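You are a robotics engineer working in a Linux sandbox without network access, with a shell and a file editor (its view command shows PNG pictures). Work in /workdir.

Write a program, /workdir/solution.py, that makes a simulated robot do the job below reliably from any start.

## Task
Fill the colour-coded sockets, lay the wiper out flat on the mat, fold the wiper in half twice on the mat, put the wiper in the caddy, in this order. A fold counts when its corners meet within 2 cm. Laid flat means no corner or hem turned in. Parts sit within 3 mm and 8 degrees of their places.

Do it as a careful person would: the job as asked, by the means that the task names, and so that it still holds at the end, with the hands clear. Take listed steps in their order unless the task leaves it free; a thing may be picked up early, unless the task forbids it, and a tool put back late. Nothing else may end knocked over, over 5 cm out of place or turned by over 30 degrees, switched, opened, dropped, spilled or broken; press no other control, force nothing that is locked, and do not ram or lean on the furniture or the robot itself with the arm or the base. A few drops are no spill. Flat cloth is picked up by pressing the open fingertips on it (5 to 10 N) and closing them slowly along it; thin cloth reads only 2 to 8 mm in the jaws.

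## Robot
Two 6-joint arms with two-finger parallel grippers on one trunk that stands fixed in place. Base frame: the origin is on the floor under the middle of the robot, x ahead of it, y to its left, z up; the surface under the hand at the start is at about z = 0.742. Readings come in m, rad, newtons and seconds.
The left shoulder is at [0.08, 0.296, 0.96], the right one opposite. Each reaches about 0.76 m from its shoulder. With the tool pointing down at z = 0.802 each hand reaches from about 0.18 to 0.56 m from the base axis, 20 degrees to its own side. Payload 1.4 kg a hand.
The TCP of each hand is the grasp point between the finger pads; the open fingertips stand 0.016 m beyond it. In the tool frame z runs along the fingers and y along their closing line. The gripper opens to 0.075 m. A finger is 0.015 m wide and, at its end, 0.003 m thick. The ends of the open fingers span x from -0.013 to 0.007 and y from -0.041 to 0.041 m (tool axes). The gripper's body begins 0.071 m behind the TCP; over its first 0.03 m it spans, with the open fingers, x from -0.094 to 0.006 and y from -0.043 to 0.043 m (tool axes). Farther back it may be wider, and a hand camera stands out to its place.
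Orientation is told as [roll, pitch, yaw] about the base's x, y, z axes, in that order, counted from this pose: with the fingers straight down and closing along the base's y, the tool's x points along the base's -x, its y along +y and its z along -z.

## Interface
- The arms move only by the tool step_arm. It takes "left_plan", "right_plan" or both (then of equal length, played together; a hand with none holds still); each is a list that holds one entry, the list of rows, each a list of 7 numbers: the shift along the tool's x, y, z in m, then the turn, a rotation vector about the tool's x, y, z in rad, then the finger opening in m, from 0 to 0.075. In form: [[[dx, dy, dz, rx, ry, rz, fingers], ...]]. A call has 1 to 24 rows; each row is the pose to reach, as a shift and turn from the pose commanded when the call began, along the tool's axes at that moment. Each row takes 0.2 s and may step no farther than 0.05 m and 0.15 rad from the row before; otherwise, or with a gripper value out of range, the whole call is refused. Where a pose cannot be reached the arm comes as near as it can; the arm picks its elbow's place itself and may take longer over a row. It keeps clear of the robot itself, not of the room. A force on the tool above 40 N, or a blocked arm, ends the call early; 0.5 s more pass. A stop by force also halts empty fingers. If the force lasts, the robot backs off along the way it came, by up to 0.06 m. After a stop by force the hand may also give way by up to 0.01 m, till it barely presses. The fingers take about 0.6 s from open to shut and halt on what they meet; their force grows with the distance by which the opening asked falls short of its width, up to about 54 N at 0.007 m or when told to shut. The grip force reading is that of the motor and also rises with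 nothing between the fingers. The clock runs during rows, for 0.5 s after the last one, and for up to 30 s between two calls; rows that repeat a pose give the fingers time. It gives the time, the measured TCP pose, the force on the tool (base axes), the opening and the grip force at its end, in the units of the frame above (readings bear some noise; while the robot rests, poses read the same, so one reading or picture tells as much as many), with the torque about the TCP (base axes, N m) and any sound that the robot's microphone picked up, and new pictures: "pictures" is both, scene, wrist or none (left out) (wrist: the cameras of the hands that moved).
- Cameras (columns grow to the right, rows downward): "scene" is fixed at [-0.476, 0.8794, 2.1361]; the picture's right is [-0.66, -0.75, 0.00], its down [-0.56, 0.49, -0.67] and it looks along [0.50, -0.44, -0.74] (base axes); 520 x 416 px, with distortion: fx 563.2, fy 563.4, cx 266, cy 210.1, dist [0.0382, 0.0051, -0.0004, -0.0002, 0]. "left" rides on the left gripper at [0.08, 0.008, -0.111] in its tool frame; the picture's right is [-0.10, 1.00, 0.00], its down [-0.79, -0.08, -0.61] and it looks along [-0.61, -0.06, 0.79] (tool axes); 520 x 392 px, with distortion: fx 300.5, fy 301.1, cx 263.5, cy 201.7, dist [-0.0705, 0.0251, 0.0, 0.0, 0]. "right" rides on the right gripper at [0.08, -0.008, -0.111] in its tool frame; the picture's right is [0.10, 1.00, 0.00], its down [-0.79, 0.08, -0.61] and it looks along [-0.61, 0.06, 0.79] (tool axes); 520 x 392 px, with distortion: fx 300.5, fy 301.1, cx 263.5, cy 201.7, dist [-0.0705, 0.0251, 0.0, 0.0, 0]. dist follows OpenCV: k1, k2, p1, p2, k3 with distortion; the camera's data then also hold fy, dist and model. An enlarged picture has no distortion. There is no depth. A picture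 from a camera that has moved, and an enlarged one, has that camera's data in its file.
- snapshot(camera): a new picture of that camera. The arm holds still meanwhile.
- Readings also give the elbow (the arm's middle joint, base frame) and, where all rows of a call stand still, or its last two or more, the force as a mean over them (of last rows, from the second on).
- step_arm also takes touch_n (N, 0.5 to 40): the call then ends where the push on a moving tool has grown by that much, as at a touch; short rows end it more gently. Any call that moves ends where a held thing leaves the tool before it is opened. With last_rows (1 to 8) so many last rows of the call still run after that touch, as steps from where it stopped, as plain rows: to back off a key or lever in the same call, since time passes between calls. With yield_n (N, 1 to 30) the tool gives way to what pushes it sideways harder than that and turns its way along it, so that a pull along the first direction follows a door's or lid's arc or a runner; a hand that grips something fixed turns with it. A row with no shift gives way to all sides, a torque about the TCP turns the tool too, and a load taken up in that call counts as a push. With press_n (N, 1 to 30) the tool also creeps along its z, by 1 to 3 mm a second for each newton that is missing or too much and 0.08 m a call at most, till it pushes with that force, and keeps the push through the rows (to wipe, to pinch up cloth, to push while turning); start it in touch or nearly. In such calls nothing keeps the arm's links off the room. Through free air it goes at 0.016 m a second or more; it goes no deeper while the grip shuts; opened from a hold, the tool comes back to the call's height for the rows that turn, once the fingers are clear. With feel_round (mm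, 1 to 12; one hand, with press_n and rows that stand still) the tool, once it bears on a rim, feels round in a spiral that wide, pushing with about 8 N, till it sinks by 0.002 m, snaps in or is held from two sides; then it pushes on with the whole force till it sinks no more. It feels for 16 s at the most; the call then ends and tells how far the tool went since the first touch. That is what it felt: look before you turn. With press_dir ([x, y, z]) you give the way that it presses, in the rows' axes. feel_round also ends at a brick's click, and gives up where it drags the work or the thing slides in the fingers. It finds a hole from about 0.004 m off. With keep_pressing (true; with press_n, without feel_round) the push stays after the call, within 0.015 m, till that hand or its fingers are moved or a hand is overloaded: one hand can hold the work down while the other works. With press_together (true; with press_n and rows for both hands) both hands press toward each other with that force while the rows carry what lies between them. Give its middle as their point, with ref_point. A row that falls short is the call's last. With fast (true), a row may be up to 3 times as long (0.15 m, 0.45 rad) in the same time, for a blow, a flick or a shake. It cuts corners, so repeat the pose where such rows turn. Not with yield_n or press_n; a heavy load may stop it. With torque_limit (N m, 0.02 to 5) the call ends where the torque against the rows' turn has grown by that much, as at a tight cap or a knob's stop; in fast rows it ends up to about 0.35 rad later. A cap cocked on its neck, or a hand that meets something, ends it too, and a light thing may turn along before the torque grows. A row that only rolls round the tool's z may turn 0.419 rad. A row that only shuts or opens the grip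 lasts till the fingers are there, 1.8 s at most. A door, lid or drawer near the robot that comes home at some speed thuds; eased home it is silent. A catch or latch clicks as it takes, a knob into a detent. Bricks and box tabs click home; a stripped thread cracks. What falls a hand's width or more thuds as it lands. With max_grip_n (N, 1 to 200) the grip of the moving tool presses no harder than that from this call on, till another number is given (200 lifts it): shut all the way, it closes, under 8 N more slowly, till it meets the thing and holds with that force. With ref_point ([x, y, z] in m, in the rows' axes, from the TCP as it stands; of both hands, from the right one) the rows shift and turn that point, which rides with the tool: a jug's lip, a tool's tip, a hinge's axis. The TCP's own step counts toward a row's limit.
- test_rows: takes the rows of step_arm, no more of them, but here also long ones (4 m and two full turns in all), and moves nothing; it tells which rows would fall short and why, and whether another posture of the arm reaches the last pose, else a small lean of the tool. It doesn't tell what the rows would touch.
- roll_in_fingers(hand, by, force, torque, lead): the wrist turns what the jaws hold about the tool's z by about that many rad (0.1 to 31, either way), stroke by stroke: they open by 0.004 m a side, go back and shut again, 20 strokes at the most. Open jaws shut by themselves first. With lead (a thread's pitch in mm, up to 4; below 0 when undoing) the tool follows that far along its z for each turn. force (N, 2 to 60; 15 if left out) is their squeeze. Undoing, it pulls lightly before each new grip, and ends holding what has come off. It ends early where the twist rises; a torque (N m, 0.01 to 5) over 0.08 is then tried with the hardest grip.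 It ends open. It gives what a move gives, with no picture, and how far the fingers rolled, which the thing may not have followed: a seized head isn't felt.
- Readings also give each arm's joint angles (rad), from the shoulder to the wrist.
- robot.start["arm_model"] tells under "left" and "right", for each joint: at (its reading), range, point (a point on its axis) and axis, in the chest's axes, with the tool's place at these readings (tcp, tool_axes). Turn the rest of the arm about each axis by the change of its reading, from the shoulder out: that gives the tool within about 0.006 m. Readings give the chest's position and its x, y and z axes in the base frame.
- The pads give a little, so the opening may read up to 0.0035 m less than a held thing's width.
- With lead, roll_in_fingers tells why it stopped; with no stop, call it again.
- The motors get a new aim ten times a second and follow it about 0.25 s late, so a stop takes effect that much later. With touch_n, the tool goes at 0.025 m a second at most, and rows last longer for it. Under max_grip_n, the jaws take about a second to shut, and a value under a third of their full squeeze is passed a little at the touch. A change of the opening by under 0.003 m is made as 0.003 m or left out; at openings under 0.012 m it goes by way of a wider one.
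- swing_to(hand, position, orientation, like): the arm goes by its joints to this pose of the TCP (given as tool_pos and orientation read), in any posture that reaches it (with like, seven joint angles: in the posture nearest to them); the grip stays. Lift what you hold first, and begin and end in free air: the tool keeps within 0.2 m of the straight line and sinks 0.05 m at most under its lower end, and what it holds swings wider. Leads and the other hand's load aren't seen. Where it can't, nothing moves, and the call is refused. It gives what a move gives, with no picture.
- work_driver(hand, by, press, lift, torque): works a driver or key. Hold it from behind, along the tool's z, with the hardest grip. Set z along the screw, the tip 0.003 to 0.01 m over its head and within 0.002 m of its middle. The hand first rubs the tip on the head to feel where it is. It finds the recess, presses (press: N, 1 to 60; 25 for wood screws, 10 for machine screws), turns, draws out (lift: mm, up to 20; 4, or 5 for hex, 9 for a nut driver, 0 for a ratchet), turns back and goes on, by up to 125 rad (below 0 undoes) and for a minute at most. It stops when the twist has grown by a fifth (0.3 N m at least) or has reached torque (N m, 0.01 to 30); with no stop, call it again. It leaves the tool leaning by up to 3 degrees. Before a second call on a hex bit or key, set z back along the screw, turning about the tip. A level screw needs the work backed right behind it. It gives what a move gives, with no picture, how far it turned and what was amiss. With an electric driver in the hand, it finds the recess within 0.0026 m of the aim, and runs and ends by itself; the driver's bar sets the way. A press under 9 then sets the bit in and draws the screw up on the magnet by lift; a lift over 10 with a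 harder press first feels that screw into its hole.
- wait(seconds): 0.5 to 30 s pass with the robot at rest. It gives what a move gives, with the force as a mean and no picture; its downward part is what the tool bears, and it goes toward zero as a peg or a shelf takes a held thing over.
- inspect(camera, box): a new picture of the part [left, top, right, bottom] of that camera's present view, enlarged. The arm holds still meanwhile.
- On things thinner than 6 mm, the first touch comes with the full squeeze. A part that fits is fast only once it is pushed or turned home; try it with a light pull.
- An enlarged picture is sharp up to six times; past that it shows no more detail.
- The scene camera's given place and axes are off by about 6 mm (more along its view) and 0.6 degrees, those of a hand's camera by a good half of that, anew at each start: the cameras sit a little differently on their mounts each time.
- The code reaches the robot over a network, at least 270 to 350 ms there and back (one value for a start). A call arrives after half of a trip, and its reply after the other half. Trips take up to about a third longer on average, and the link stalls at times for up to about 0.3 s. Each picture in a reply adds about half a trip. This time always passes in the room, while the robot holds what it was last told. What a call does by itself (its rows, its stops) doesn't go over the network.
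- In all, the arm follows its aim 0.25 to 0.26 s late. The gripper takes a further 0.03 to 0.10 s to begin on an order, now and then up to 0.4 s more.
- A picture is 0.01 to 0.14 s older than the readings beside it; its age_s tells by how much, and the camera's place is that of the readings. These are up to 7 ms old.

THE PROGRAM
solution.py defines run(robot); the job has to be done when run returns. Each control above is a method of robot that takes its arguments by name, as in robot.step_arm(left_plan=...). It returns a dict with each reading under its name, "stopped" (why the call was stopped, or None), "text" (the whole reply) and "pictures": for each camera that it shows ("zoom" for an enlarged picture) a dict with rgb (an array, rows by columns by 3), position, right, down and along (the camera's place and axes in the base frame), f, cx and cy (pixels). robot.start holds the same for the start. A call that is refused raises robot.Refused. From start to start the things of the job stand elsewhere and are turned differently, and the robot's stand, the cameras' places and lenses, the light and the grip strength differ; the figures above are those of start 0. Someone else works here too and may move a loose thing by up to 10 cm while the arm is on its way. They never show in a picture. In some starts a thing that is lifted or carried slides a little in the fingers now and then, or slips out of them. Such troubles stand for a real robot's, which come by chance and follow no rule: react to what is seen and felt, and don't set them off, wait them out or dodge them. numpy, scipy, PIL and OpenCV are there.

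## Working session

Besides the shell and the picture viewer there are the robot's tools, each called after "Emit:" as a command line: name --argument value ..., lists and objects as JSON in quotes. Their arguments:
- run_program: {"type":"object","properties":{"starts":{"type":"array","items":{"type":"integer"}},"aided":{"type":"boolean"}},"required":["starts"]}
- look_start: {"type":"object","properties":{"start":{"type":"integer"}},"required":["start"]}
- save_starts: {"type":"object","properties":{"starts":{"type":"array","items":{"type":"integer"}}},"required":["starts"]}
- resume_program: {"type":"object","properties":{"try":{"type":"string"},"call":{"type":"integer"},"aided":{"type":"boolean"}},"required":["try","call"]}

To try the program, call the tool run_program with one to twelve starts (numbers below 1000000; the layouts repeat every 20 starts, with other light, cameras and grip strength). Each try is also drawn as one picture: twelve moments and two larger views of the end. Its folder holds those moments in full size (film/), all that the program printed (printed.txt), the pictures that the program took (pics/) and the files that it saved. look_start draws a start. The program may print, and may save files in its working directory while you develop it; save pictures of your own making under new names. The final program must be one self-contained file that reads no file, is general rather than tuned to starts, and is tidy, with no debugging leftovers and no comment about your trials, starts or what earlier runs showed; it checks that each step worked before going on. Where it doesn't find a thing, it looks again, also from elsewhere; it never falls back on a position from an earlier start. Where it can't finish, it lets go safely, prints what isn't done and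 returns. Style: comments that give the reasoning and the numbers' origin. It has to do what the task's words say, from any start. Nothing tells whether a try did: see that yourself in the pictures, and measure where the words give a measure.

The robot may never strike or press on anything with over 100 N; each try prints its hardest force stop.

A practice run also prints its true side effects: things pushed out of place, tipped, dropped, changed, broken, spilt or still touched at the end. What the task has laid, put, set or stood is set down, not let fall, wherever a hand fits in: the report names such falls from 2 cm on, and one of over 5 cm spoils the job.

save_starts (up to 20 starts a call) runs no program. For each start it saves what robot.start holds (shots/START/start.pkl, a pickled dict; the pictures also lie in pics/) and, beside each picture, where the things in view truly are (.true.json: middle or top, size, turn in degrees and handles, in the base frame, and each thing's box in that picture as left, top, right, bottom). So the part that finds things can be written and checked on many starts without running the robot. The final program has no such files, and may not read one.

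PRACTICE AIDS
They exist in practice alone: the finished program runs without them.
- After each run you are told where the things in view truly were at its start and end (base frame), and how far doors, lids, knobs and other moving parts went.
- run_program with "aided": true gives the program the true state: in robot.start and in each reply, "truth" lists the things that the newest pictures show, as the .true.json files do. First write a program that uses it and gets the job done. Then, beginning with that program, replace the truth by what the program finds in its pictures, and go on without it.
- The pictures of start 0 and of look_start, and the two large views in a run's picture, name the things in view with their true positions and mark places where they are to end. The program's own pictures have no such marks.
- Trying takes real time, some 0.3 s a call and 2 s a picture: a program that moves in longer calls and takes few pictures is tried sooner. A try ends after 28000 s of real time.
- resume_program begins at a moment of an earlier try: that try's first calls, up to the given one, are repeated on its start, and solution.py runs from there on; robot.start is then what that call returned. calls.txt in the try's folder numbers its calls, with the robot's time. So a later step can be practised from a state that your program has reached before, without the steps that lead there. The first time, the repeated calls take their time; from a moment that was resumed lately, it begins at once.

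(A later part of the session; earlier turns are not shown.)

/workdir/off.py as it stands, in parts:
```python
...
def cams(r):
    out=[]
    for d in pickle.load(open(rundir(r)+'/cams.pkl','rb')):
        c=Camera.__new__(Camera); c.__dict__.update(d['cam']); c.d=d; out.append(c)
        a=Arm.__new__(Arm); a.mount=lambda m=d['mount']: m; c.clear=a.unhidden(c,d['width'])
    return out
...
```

View /workdir/tmp/a.png

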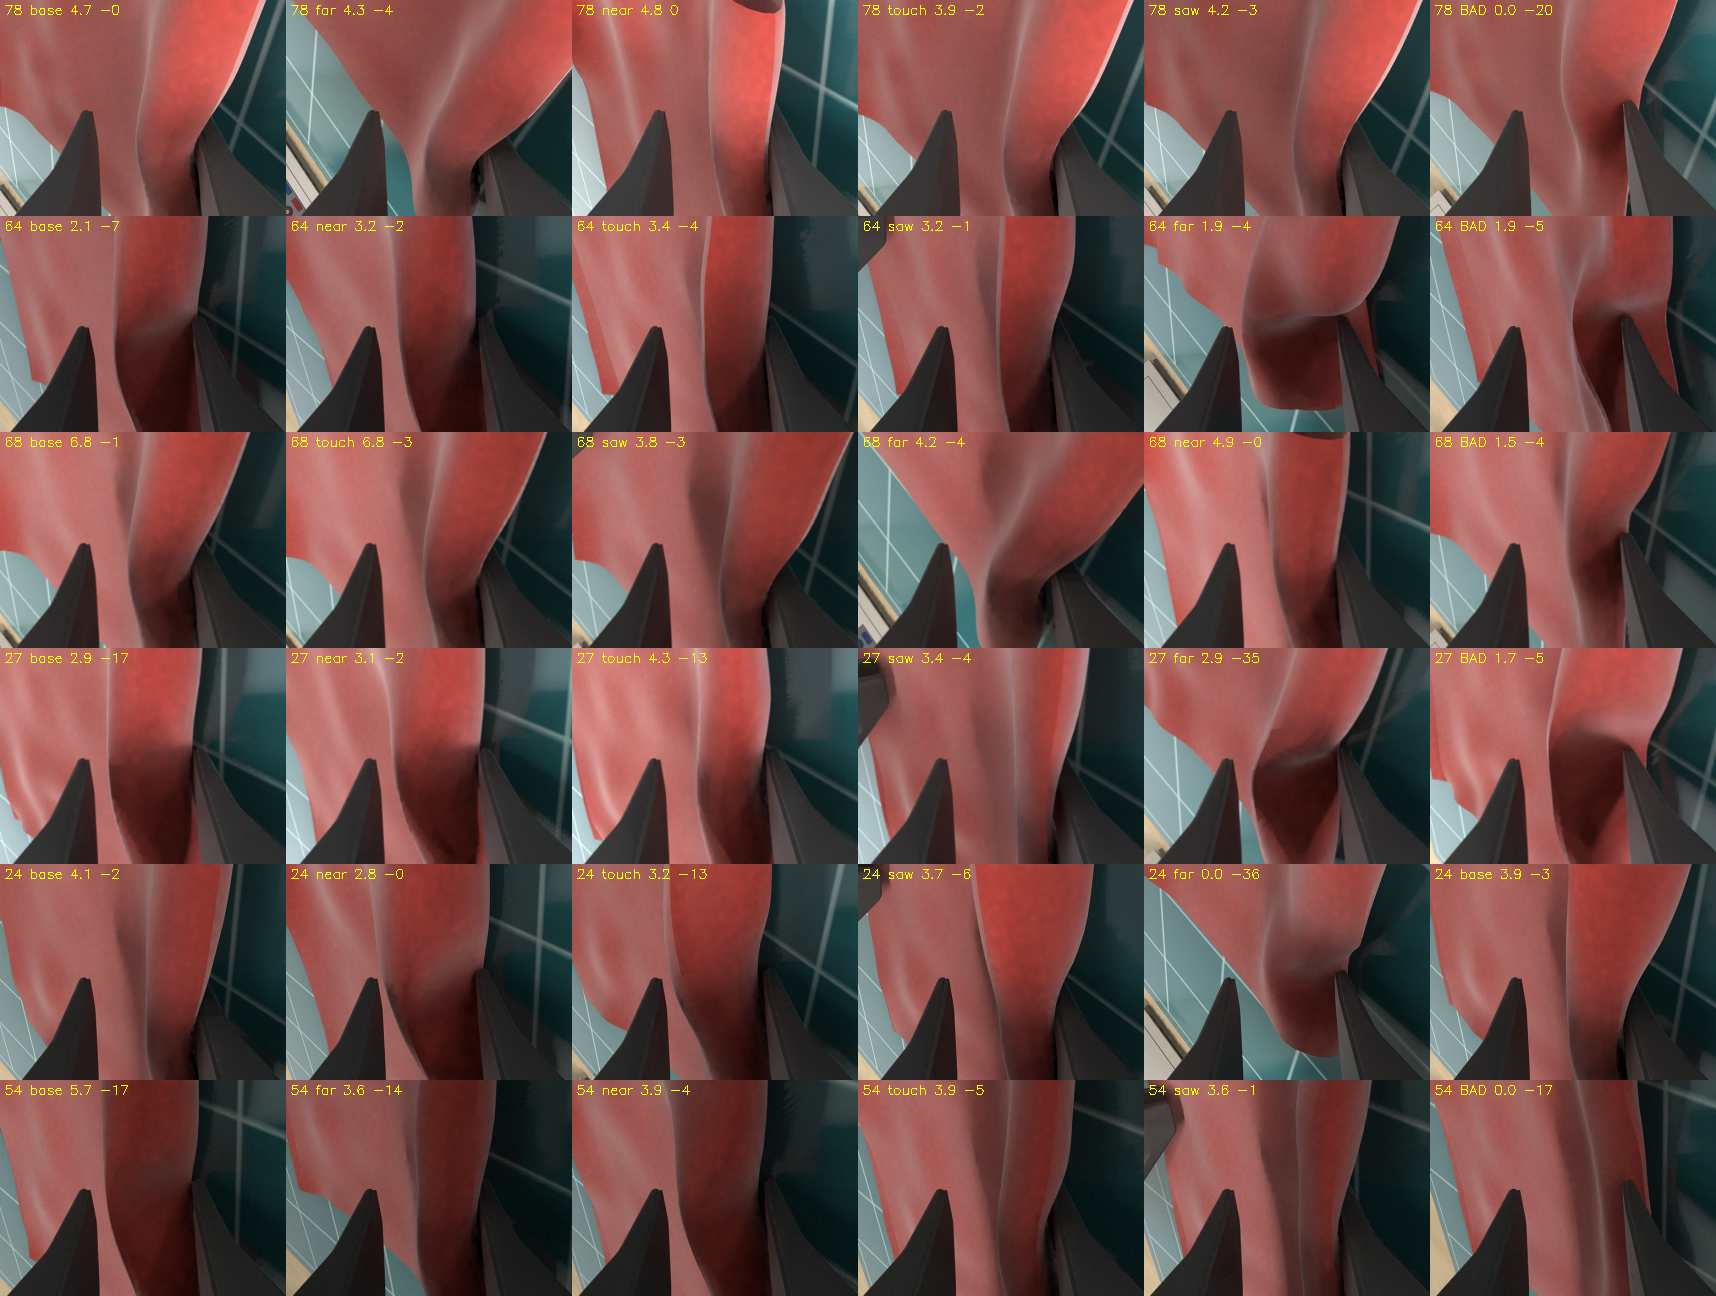

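```bash
cd /workdir && cat t56.py; for r in 160 164; do python t56.py $r; done; grep -l scooped runs/*/trace.txt | cut -d/ -f2 | cut -d_ -f1 | sort | uniq -c
```

```text
from off import *
for d in sorted(sum([glob.glob(f'runs/{r}*') for r in sys.argv[1:]],[])):
    T=[(int(l.split()[0]),l.split()[1],np.array(eval([x for x in l.split() if x.startswith('[[')][0]),float),l) for l in open(d+'/trace.txt') if 'CP' not in l]
    ks=[i for i,t in enumerate(T) if t[1]=='scooped']
    if not ks: continue
    k=ks[0]
    def D(i): W=T[i][2]; return (W[[2,3,0]]-W[1])[:,1].astype(int).tolist()
    L=pickle.load(open(d+'/log.pkl','rb'))
    print(d[5:],T[k][0],'before',D(k-1),'shut',D(k),'end',D(k+1) if k+1<len(T) else '','| bottom moved',(T[k][2][1]-T[k-1][2][1])[:2],'top',(T[k][2][0]-T[k-1][2][0]),' '.join(T[k][3].split()[-2:]))
160_start20 336 before [-1, -8, -4] shut [-1, -8, -4] end [0, -5, -1] | bottom moved [ 0. -2.] top [ 0. -2.  0.] top21 w4.5,75.0
160_start21 346 before [-2, -2, 0] shut [-1, -2, 0] end [-1, 1, 2] | bottom moved [ 0. -1.] top [ 1. -1.  0.] top21 w3.9,74.5
160_start24 495 before [-1, 0, 1] shut [-2, 0, 6] end [-1, 1, 18] | bottom moved [ 0. -1.] top [ 0.  4. -2.] top23 w3.2,75.0
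160_start25 417 before [-2, -8, -7] shut [-2, -8, -7] end [0, 0, 1] | bottom moved [ 1. -1.] top [ 0. -1.  0.] top22 w4.8,75.1
160_start28 552 before [-2, 2, 7] shut [-2, 3, 11] end [8, 13, 16] | bottom moved [ 1. -2.] top [3. 2. 0.] top23 w3.2,74.5
160_start29 361 before [-1, -4, -2] shut [-2, -5, -2] end [0, -1, 0] | bottom moved [ 0. -1.] top [ 0. -1.  0.] top19 w4.0,75.0
160_start30 359 before [-1, -4, 4] shut [-1, -4, 4] end [0, -2, 4] | bottom moved [0. 0.] top [0. 0. 0.] top22 w3.9,75.0
160_start32 394 before [0, 1, 3] shut [0, 1, 3] end [0, 2, 3] | bottom moved [ 0. -1.] top [-1. -1.  0.] top21 w4.7,74.5
160_start35 345 before [0, -13, -9] shut [1, -10, -4] end [0, -2, 2] | bottom moved [ 1. -9.] top [ 2. -4.  0.] top20 w3.2,74.5
160_start37 368 before [0, -7, -1] shut [0, -7, -1] end [0, 0, 4] | bottom moved [ 1. -7.] top [ 0. -7.  0.] top22 w3.9,75.0
160_start38 408 before [-1, -2, 4] shut [-1, -1, 10] end [1, 9, 53] | bottom moved [2. 2.] top [ 6.  8. -2.] top24 w1.8,74.9
164_start24 413 before [-1, 3, 9] shut [-1, 3, 8] end [0, 6, 13] | bottom moved [-2. -6.] top [-2. -7.  0.] top19 w5.5,11.5
164_start27 424 before [-1, -12, -10] shut [-1, -12, -10] end [-1, -5, 23] | bottom moved [ 2. -2.] top [ 3. -2. -1.] top28 w1.9,11.5
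164_start28 421 before [-1, -12, -8] shut [-2, -13, -8] end [-2, -8, 6] | bottom moved [-2. -9.] top [-2. -9.  0.] top20 w6.5,12.4
164_start31 504 before [-2, -7, -2] shut [-2, -7, -2] end [0, -3, 4] | bottom moved [-1. -4.] top [-1. -4.  0.] top20 w9.0,11.7
164_start38 392 before [-1, -5, 1] shut [-1, 2, 7] end [0, 17, 21] | bottom moved [-3. -7.] top [-2. -1.  1.] top26 w4.0,11.5
164_start42 349 before [0, -8, -6] shut [-1, -5, 3] end [0, 2, 18] | bottom moved [ -2. -15.] top [ 0. -6. -3.] top28 w3.3,11.8
164_start43 446 before [0, 2, 5] shut [-1, 1, 5] end [-1, 4, 11] | bottom moved [-1. -3.] top [-1. -3.  0.] top21 w4.3,11.6
164_start46 499 before [-2, -7, 1] shut [-2, -7, 1] end [0, -1, 4] | bottom moved [-2. -5.] top [-3. -5.  0.] top22 w5.6,11.8
164_start53 479 before [-1, -5, -3] shut [-1, -6, 0] end [-2, -2, 10] | bottom moved [-3. -8.] top [-1. -5. -2.] top31 w3.2,12.2
164_start54 416 before [-1, -14, -9] shut [-1, -14, -10] end [-1, -9, 26] | bottom moved [ -1. -13.] top [ -1. -14.   0.] top25 w2.1,11.4
164_start56 359 before [-1, -3, 0] shut [-1, -3, 0] end [-1, 1, 5] | bottom moved [-4. -4.] top [-4. -4.  0.] top26 w4.3,12.2
164_start59 414 before [-1, 0, 5] shut [-1, 0, 4] end [0, 2, 6] | bottom moved [-3. -5.] top [-3. -6.  0.] top25 w3.7,12.4
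      1 069
      1 081
      1 089
      1 090
      5 095
     10 103
      1 112
      1 113
      1 114
      1 115
      1 116
      1 118
      1 119
      1 120
     10 121
      1 131
      1 132
      1 133
      1 134
     11 160
      1 161
      1 162
      1 163
     12 164
     12 184
```

```bash
cd /workdir && cat > t58.py <<'E'
from off import *
rows=[]
for d in sorted(sum([glob.glob(f'runs/{r}*') for r in sys.argv[1:]],[])):
    T=[(int(l.split()[0]),l.split()[1],np.array(eval([x for x in l.split() if x.startswith('[[')][0]),float),l) for l in open(d+'/trace.txt') if 'CP' not in l]
    S=[t for t in T if 'folds1' in t[3]]; Pk=[t for t in T if 'folds2' in t[3]]; Fl=[t for t in T if t[1]=='flattened']
    if not Pk or len(Fl)<2: continue
    W=S[-1][2]; near=(W[0]-W[3]); far=W[1]-W[2]
    pin=[t for t in T if t[1]=='pinched'][-1][2]
    W=Pk[0][2]; D=W[[2,3,0]]-W[1]
    W2=Fl[1][2]; E=W2[[2,3,0]]-W2[1]
    mat=cams(d)[-1].d['mat']
    print(d[5:],mat.round(2),'strip near',near[:2],'far',far[:2],'| farmoved',(Pk[0][2][1]-S[-1][2][1])[:2],'| P0 along',-D[:,0],'lat',D[:,1],'| flat short',E[:,1],'lat',E[:,0],'z',E[:,2])
    rows.append(np.r_[mat[0]*1e3,near[:2],far[:2],-D[:,0],D[:,1],E[:,1],E[:,0],E[:,2]])
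R=np.array(rows); print(R.mean(0).round(1)); print(R.std(0).round(1))
E
python t58.py 183 184 185 | sed 's/\. / /g; s/\.\]/]/g; s/  */ /g'
```

```text
183_start38 [ 0.56 -0.02] strip near [-1 -8] far [-3 -1] | farmoved [11 -3] | P0 along [-2 7 16] lat [ 2 -2 -9] | flat short [-2 -1 4] lat [ 2 -3 -9] z [ 2 12 14]
183_start41 [ 0.52 -0.12] strip near [ 0 -8] far [-2 -2] | farmoved [1 1] | P0 along [-1 2 26] lat [ 3 -1 -4] | flat short [-1 -8 2] lat [ 2 -1 -2] z [ 2 12 13]
183_start44 [ 0.52 -0.13] strip near [ 0 -8] far [-2 -2] | farmoved [-8 2] | P0 along [-1 7 25] lat [ 2 0 -3] | flat short [-1 -1 4] lat [ 3 0 -2] z [ 2 14 14]
183_start47 [ 0.46 -0.13] strip near [-2 -9] far [-3 -2] | farmoved [ 5 -7] | P0 along [-2 12 16] lat [ 1 2 -6] | flat short [-2 2 5] lat [ 1 2 -3] z [ 2 13 13]
183_start48 [ 0.53 -0.13] strip near [ 1 -7] far [-2 -3] | farmoved [ 2 -1] | P0 along [-1 -5 -3] lat [ 4 -1 -7] | flat short [ -1 -13 -9] lat [ 3 1 -2] z [ 1 9 10]
183_start49 [ 0.48 -0.13] strip near [-2 -9] far [-3 -1] | farmoved [-3 1] | P0 along [-3 3 11] lat [ 2 -2 -11] | flat short [-3 -9 -5] lat [ 0 -4 -8] z [1 7 8]
183_start51 [ 0.46 -0.07] strip near [-1 -3] far [-1 -2] | farmoved [-5 -1] | P0 along [-1 6 17] lat [ 2 -3 0] | flat short [-1 -7 1] lat [ 2 -1 0] z [ 2 10 13]
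183_start54 [ 0.46 -0.02] strip near [-1 -8] far [-2 -4] | farmoved [-4 2] | P0 along [-1 8 17] lat [ 4 3 -3] | flat short [-1 -1 3] lat [ 4 4 -1] z [ 2 12 14]
183_start60 [ 0.42 -0.07] strip near [ 0 -7] far [-1 -3] | farmoved [-4 -1] | P0 along [-0 -0 2] lat [ 3 2 -1] | flat short [ 0 -9 -6] lat [2 2 1] z [1 7 8]
183_start62 [ 0.51 -0.02] strip near [ 1 -6] far [ 0 -5] | farmoved [-7 -1] | P0 along [-0 -2 -0] lat [4 2 0] | flat short [ 1 -13 -11] lat [4 1 0] z [ 1 9 10]
183_start66 [ 0.41 -0.12] strip near [-2 -5] far [-3 -2] | farmoved [-7 2] | P0 along [-3 4 11] lat [ 2 -1 -4] | flat short [-2 -6 0] lat [ 1 1 -3] z [ 2 3 14]
183_start76 [ 0.52 -0.07] strip near [-1 -8] far [-2 -4] | farmoved [-1 -4] | P0 along [-2 9 16] lat [ 4 4 -3] | flat short [-2 2 8] lat [ 4 3 -2] z [ 2 14 15]
184_start40 [ 0.42 -0.08] strip near [ 1 -5] far [ 0 -3] | farmoved [-8 1] | P0 along [-0 -4 -2] lat [4 3 1] | flat short [ 1 -12 -8] lat [4 4 3] z [ 1 11 10]
184_start47 [ 0.46 -0.12] strip near [-1 -7] far [-2 -2] | farmoved [10 -7] | P0 along [-1 10 17] lat [ 1 2 -5] | flat short [-2 0 2] lat [ 1 1 -3] z [ 2 13 12]
184_start61 [ 0.52 -0.12] strip near [-1 -8] far [-2 -1] | farmoved [-10 1] | P0 along [-2 5 16] lat [ 2 -2 -8] | flat short [-2 -5 -2] lat [ 2 -1 -5] z [ 2 12 12]
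184_start64 [ 0.52 -0.12] strip near [-1 -8] far [-2 -2] | farmoved [-7 3] | P0 along [-2 20 27] lat [ 2 3 -4] | flat short [-2 6 8] lat [ 2 4 -1] z [ 2 13 13]
184_start68 [ 0.52 -0.12] strip near [-1 -8] far [-2 -2] | farmoved [4 1] | P0 along [-3 9 15] lat [ 2 -3 -11] | flat short [-3 -1 3] lat [ 2 -3 -8] z [ 2 13 15]
184_start69 [ 0.48 -0.12] strip near [ 0 -8] far [-2 -3] | farmoved [-7 1] | P0 along [-0 -8 6] lat [ 3 0 -8] | flat short [ 0 -15 -10] lat [ 3 0 -2] z [ 2 12 11]
184_start71 [ 0.47 -0.07] strip near [-2 -5] far [-3 -4] | farmoved [-7 0] | P0 along [-3 -3 3] lat [ 4 1 -4] | flat short [ -2 -12 -5] lat [ 4 1 -1] z [ 1 10 13]
184_start74 [ 0.46 -0.02] strip near [ 0 -8] far [-1 -5] | farmoved [-9 4] | P0 along [ 7 -0 15] lat [11 5 3] | flat short [ 7 -7 3] lat [10 7 7] z [ 1 12 10]
184_start78 [ 0.56 -0.02] strip near [-1 -7] far [-3 -2] | farmoved [ 7 -2] | P0 along [-2 9 15] lat [ 1 0 -8] | flat short [-2 1 4] lat [ 1 1 -5] z [ 2 13 15]
184_start82 [ 0.51 -0.01] strip near [ 1 -8] far [-1 -3] | farmoved [-1 3] | P0 along [-0 4 7] lat [ 3 1 -5] | flat short [ 0 -6 -2] lat [ 3 2 -1] z [ 1 10 9]
184_start86 [ 0.42 -0.12] strip near [ 0 -4] far [-2 -2] | farmoved [ 0 -2] | P0 along [-2 -2 7] lat [2 1 0] | flat short [ -2 -10 -3] lat [2 2 1] z [ 1 7 13]
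184_start96 [ 0.52 -0.08] strip near [ 0 -8] far [-1 -4] | farmoved [5 1] | P0 along [-1 -5 -3] lat [ 4 2 -5] | flat short [ 0 -12 -8] lat [4 3 1] z [1 7 8]
185_start24 [ 0.52 -0.12] strip near [ 0 -7] far [-2 -3] | farmoved [-6 7] | P0 along [-0 8 7] lat [ 3 4 -3] | flat short [ 0 -1 0] lat [2 4 0] z [2 7 9]
185_start27 [ 0.47 -0.13] strip near [ 0 -8] far [-1 -4] | farmoved [ 13 -15] | P0 along [-0 -9 3] lat [4 0 1] | flat short [ 1 -16 -10] lat [4 2 0] z [1 8 7]
185_start28 [ 0.53 -0.12] strip near [ 0 -8] far [-3 -2] | farmoved [ 0 -1] | P0 along [-2 5 16] lat [ 2 -3 -12] | flat short [-2 -3 1] lat [ 2 -3 -11] z [ 2 13 15]
185_start35 [ 0.48 -0.07] strip near [ 0 -7] far [-2 -2] | farmoved [-8 1] | P0 along [-0 5 24] lat [ 4 3 -1] | flat short [-1 -5 4] lat [3 2 1] z [ 1 15 15]
185_start38 [ 0.56 -0.02] strip near [-1 -7] far [-2 -2] | farmoved [ 7 -2] | P0 along [-1 10 18] lat [ 3 1 -5] | flat short [-1 -2 0] lat [ 3 1 -3] z [ 2 11 11]
185_start40 [ 0.43 -0.08] strip near [ 0 -7] far [-2 -2] | farmoved [-7 3] | P0 along [-1 -5 -0] lat [ 3 -3 -7] | flat short [ -1 -14 -9] lat [ 2 -2 -4] z [1 8 8]
185_start42 [ 0.52 -0.01] strip near [ 1 -6] far [ 0 -3] | farmoved [-6 -4] | P0 along [-0 -2 3] lat [3 3 1] | flat short [ -1 -10 -7] lat [3 5 5] z [1 9 9]
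185_start53 [ 0.42 -0.12] strip near [ 0 -7] far [-1 -3] | farmoved [ 5 -3] | P0 along [-0 3 23] lat [4 1 7] | flat short [ 0 -8 -1] lat [3 2 1] z [ 1 10 8]
185_start54 [ 0.46 -0.02] strip near [-1 -8] far [-2 -4] | farmoved [-8 2] | P0 along [-1 4 11] lat [ 4 4 -4] | flat short [-1 -5 -2] lat [3 4 0] z [ 2 10 12]
185_start64 [ 0.52 -0.12] strip near [-1 -8] far [-2 -1] | farmoved [-8 2] | P0 along [-2 2 10] lat [ 2 2 -4] | flat short [-2 -5 -1] lat [ 2 3 -1] z [ 2 11 12]
185_start68 [ 0.52 -0.12] strip near [ 0 -8] far [-3 -3] | farmoved [0 1] | P0 along [-2 9 11] lat [ 3 -2 -11] | flat short [-2 -1 3] lat [ 2 -2 -8] z [ 2 13 15]
185_start78 [ 0.56 -0.02] strip near [-1 -7] far [-2 -2] | farmoved [ 5 -1] | P0 along [-2 9 15] lat [ 2 1 -5] | flat short [-2 -1 3] lat [ 2 0 -4] z [ 2 12 12]
[492.1 -0.4 -7.2 -1.9 -2.6 -1 3.5 11.6 3 0.8 -4.1 -0.9 -5.8 -1.1 2.7 1.2 -1.9 1.6 10.6 11.7]
[42.8 0.9 1.3 0.9 1.1 1.7 6.2 8.3 1.7 2.3 4.2 1.7 5.5 5.3 1.6 2.5 3.7 0.5 2.6 2.5]
```

```bash
cd /workdir && for d in runs/185*; do echo $d $(grep ' seen ' $d/trace.txt | tail -3 | sed 's/.*\]\] //; s/err.*uns//; s/w[0-9.,]* |//' | tr '\n' ';'); done; for d in runs/160* runs/164*; do echo $d $(tail -n 30 $d/trace.txt | grep ' seen ' | tail -1 | cut -d' ' -f4- | sed 's/err.*uns//; s/w[0-9.,]* |//'); done; grep -n "def things" -A14 src/55_kitting.py; grep -n "def floor_at" -A8 src/55_kitting.py; sed -n 1,20p src/50_parts.py; grep -n "class Caddy" -A32 src/50_parts.py
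```

```text
runs/185_start24 top25 size[170 131] flaw6 [3 3 4 5] 0 folds2;top19 size[169 141] flaw4 [5 4 3 1] 0 folds2;top22 size[170 142] flaw7 [3 8 8 1] 0 folds2;
runs/185_start27 top17 size[170 143] flaw6 [4 4 2 4] 0 folds2;top33 size[171 143] flaw11 [ 4 7 11 4] 0 folds2;top39 size[172 139] flaw8 [ 6 10 4 4] 0 folds2;
runs/185_start28 top17 size[169 138] flaw6 [3 5 3 3] 0 folds2;top23 size[168 139] flaw8 [7 6 3 2] 0 folds2;top33 size[167 140] flaw9 [ 5 9 13 2] 0 folds2;
runs/185_start35 top16 size[170 136] flaw5 [3 5 7 2] 0 folds2;top19 size[170 140] flaw6 [3 3 5 2] 0 folds2;top31 size[170 139] flaw7 [5 7 6 9] 0 folds2;
runs/185_start38 top25 size[167 125] flaw11 [4 5 0 1] 0 folds2;top28 size[166 151] flaw11 [ 7 10 3 14] 0 folds2;top29 size[171 136] flaw15 [ 5 19 6 0] 0 folds2;
runs/185_start40 top22 size[172 129] flaw6 [4 4 7 4] 0 folds2;top30 size[170 127] flaw18 [3 3 6 0] 0 folds2;top23 size[174 138] flaw6 [4 8 7 2] 0 folds2;
runs/185_start42 top21 size[171 138] flaw8 [5 7 6 2] 0 folds2;top19 size[172 141] flaw8 [4 7 4 2] 0 folds2;top19 size[172 141] flaw7 [5 6 4 3] 0 folds2;
runs/185_start53 top18 size[170 140] flaw5 [2 4 6 2] 0 folds2;top35 size[169 159] flaw9 [2 5 1 8] 0 foldsNone;top36 size[170 133] flaw7 [7 6 3 3] 0 folds2;
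runs/185_start54 top14 size[170 138] flaw5 [6 5 4 2] 0 folds2;top22 size[174 145] flaw8 [4 4 5 7] 0 folds2;top23 size[173 139] flaw10 [ 5 10 6 7] 0 folds2;
runs/185_start64 top19 size[171 141] flaw6 [6 5 6 3] 3 folds2;top28 size[174 155] flaw17 [ 1 2 1 14] 0 folds2;top47 size[181 124] flaw10 [ 3 4 16 1] 0 folds2;
runs/185_start68 top16 size[169 137] flaw4 [4 5 4 3] 1 folds2;top32 size[171 145] flaw6 [7 4 1 7] 0 folds2;top37 size[171 138] flaw8 [ 9 10 5 3] 0 folds2;
runs/185_start78 top16 size[169 138] flaw5 [4 4 4 2] 0 folds2;top24 size[164 152] flaw7 [ 6 6 10 4] 0 folds2;top29 size[168 131] flaw8 [4 9 3 2] 0 folds2;
runs/160_start20 [[549,212,16],[552,213,3],[554,213,4],[552,208,14]] top21 size[169 144] flaw6 [6 4 1 4] 0 folds2
runs/160_start21 [[639,166,15],[641,164,3],[644,163,5],[642,165,14]] top18 size[169 139] flaw6 [4 4 2 3] 0 folds2
runs/160_start24 [[629,151,13],[615,127,3],[617,127,5],[620,132,16]] top21 size[172 142] flaw6 [3 5 4 3] 0 folds2
runs/160_start25 [[625,157,15],[629,156,3],[631,156,5],[627,156,14]] top21 size[170 140] flaw8 [4 5 3 3] 0 folds2
runs/160_start28 [[630,155,18],[631,131,3],[631,137,5],[628,145,16]] top21 size[166 139] flaw8 [6 5 3 1] 0 folds2
runs/160_start29 [[583,155,14],[585,154,3],[587,154,5],[585,153,13]] top18 size[169 138] flaw6 [5 4 1 3] 0 folds2
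runs/160_start30 [[640,163,17],[642,159,3],[645,159,5],[640,157,17]] top22 size[170 139] flaw5 [4 3 3 3] 0 folds2
runs/160_start31
runs/160_start32 [[570,213,17],[571,209,3],[573,209,5],[572,211,16]] top21 size[168 137] flaw6 [3 4 2 3] 0 folds2
runs/160_start35 [[603,204,12],[599,202,3],[602,202,5],[604,200,12]] top23 size[172 140] flaw7 [4 8 2 4] 0 folds2
runs/160_start37 [[592,205,16],[591,201,3],[594,201,4],[592,201,18]] top23 size[173 141] flaw7 [5 5 3 4] 0 folds2
runs/160_start38 [[687,359,7],[662,222,18],[670,228,6],[659,242,18]] top37 size[160 193] flaw25 [34 6 7 11] 0 foldsNone
runs/164_start24 [[633,161,18],[629,148,3],[630,148,5],[632,154,18]] top18 size[173 139] flaw4 [5 5 5 3] 0 folds2
runs/164_start27 [[609,146,12],[604,123,3],[606,122,5],[598,118,14]] top24 size[169 143] flaw6 [3 3 4 5] 0 folds2
runs/164_start28 [[637,143,13],[641,137,3],[643,135,5],[634,129,14]] top23 size[169 141] flaw7 [4 6 2 3] 0 folds2
runs/164_start31 [[586,207,12],[584,203,3],[586,203,5],[583,200,10]] top18 size[169 140] flaw4 [4 3 4 4] 0 folds2
runs/164_start38 [[680,273,18],[684,252,3],[687,252,5],[681,269,18]] top22 size[172 139] flaw8 [3 6 3 4] 0 folds2
runs/164_start42 [[641,277,16],[638,259,3],[640,259,5],[636,261,18]] top26 size[169 139] flaw8 [2 5 6 0] 0 folds2
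runs/164_start43 [[627,157,18],[625,146,3],[628,145,5],[630,150,16]] top18 size[172 140] flaw6 [5 5 4 3] 0 folds2
runs/164_start46 [[545,151,15],[543,147,3],[545,147,5],[544,146,11]] top17 size[168 139] flaw6 [5 3 2 4] 0 folds2
runs/164_start53 [[556,183,12],[559,173,3],[561,171,5],[558,171,15]] top26 size[167 138] flaw6 [2 5 4 3] 0 folds2
runs/164_start54 [[613,289,8],[587,239,3],[589,238,5],[580,233,16]] top24 size[175 154] flaw16 [ 5 3 6 12] 0 folds2
runs/164_start56 [[636,229,17],[637,224,3],[639,223,5],[639,225,14]] top19 size[171 140] flaw7 [5 4 3 4] 0 folds2
runs/164_start59 [[550,217,12],[543,211,3],[546,211,4],[547,213,13]] top17 size[170 139] flaw4 [4 5 3 4] 0 folds2
26:    def things(self, but=None):
27-        """Points on the parts, to keep clear of."""
28-        return np.reshape([part.surface() for part in self.parts if part is not but and part.foot is not None], (-1, 3))
29-
30-    def survey(self):
31-        """Finds the caddy and all the parts; if some are missing, it looks from more places."""
32-        arm, caddy = self.arm, self.caddy
33-        cameras, self.glimpses = self.glimpses, []
34-        rounds = [[(0.2, 0.3, 0.95, 0), (0.31, 0.37, 0.95, 0), (0.39, 0.3, 0.94, 0)],
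35-                  [(0.3, 0.15, 0.95, -0.9), (0.22, 0.2, 0.94, -1.5), (0.24, 0.46, 0.94, 1.1), (0.37, 0.45, 0.94, 0.6)],
36-                  [(0.42, 0.1, 0.93, -0.4), (0.3, -0.03, 0.94, -0.9), (0.22, 0.4, 0.9, -1.2), (0.46, 0.36, 0.9, 0)]]
37-        for views in rounds:
38-            for x, y, z, yaw in views:
39-                p = np.array([x, y, z])
40-                self.rig.fly({arm: (p, tool(yaw, arm.least_tilt([p], yaw)), OPEN)}, hold=1)
21:    def floor_at(self, xy):
22-        if self.caddy.within(CADDY_BOX, xy):
23-            return TRAY_Z if self.caddy.within(TRAY_BOX, xy) else STRIP_Z
24-        return MAT_Z if (np.abs(xy[:2] - self.rig.mat) < MAT_HALF).all() else TABLE_Z
25-
26-    def things(self, but=None):
27-        """Points on the parts, to keep clear of."""
28-        return np.reshape([part.surface() for part in self.parts if part is not but and part.foot is not None], (-1, 3))
29-


# ---------------------------------------------------------------------------------------------
# The parts and the caddy, and how they are found
# ---------------------------------------------------------------------------------------------

class Part:
    """A round part.  Its pose is its foot's middle and the direction from there to its top."""

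    def __init__(self, name, colour, rings, paint, crisp):
        self.name, self.colour = name, colour
        self.rings = np.array(rings) / 1000     # (height, radius) from the foot up
        self.paint = paint                      # between rings: 1 the code's colour, 0 another, 2 either
        self.crisp = crisp                      # the rings that show as sharp edges
        self.radius, self.height = self.rings[0, 1], self.rings[-1, 0]
        painted = [self.rings[i:i + 2, 0] for i, kind in enumerate(paint) if kind == 1]
        self.middle = (np.min(painted) + np.max(painted)) / 2
        self.foot = self.axis = None
        self.seated = False
        self.mishaps = 0
203:class Caddy:
204-    """The caddy's pose, given by its middle socket and the direction from there into the tray."""
205-
206-    def __init__(self):
207-        self.origin, self.yaw = None, 0.0
208-        self.slots = None       # for each colour, how many pitches its socket lies to the left of the middle
209-
210-    def place(self, local, pose=None):
211-        x, y, yaw = (*self.origin, self.yaw) if pose is None else pose
212-        local = np.asarray(local, float)
213-        return [x, y] + local[..., :1] * heading(yaw) + local[..., 1:] * across(heading(yaw))
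214-
215-    def local(self, xy):
216-        return (np.asarray(xy)[..., :2] - self.origin) @ np.c_[heading(self.yaw), across(heading(self.yaw))]
217-
218-    def socket(self, part):
219-        return self.place([0, self.slots[part.colour] * PITCH])
220-
221-    def within(self, box, xy, margin=0.0):
222-        local = self.local(xy)
223-        return ((local > box[0] - margin) & (local < box[1] + margin)).all(-1)
224-
225-    def read_code(self, cameras):
226-        """Finds the row of five labels, and which colour is where; says whether it could."""
227-        labels = [label for camera in cameras for label in find_labels(camera)]
228-        for _, middle, along in labels:
229-            along = along * np.sign(along[1])       # the caddy's front faces the robot
230-            row = {}
231-            for colour, place, _ in labels:
232-                slot = round((place - middle) @ along / PITCH)
233-                if abs(slot) <= 2 and dist(place, middle + slot * PITCH * along) < 0.008:
234-                    row[colour] = slot
235-            if sorted(row.values()) == [-2, -1, 0, 1, 2]:
```

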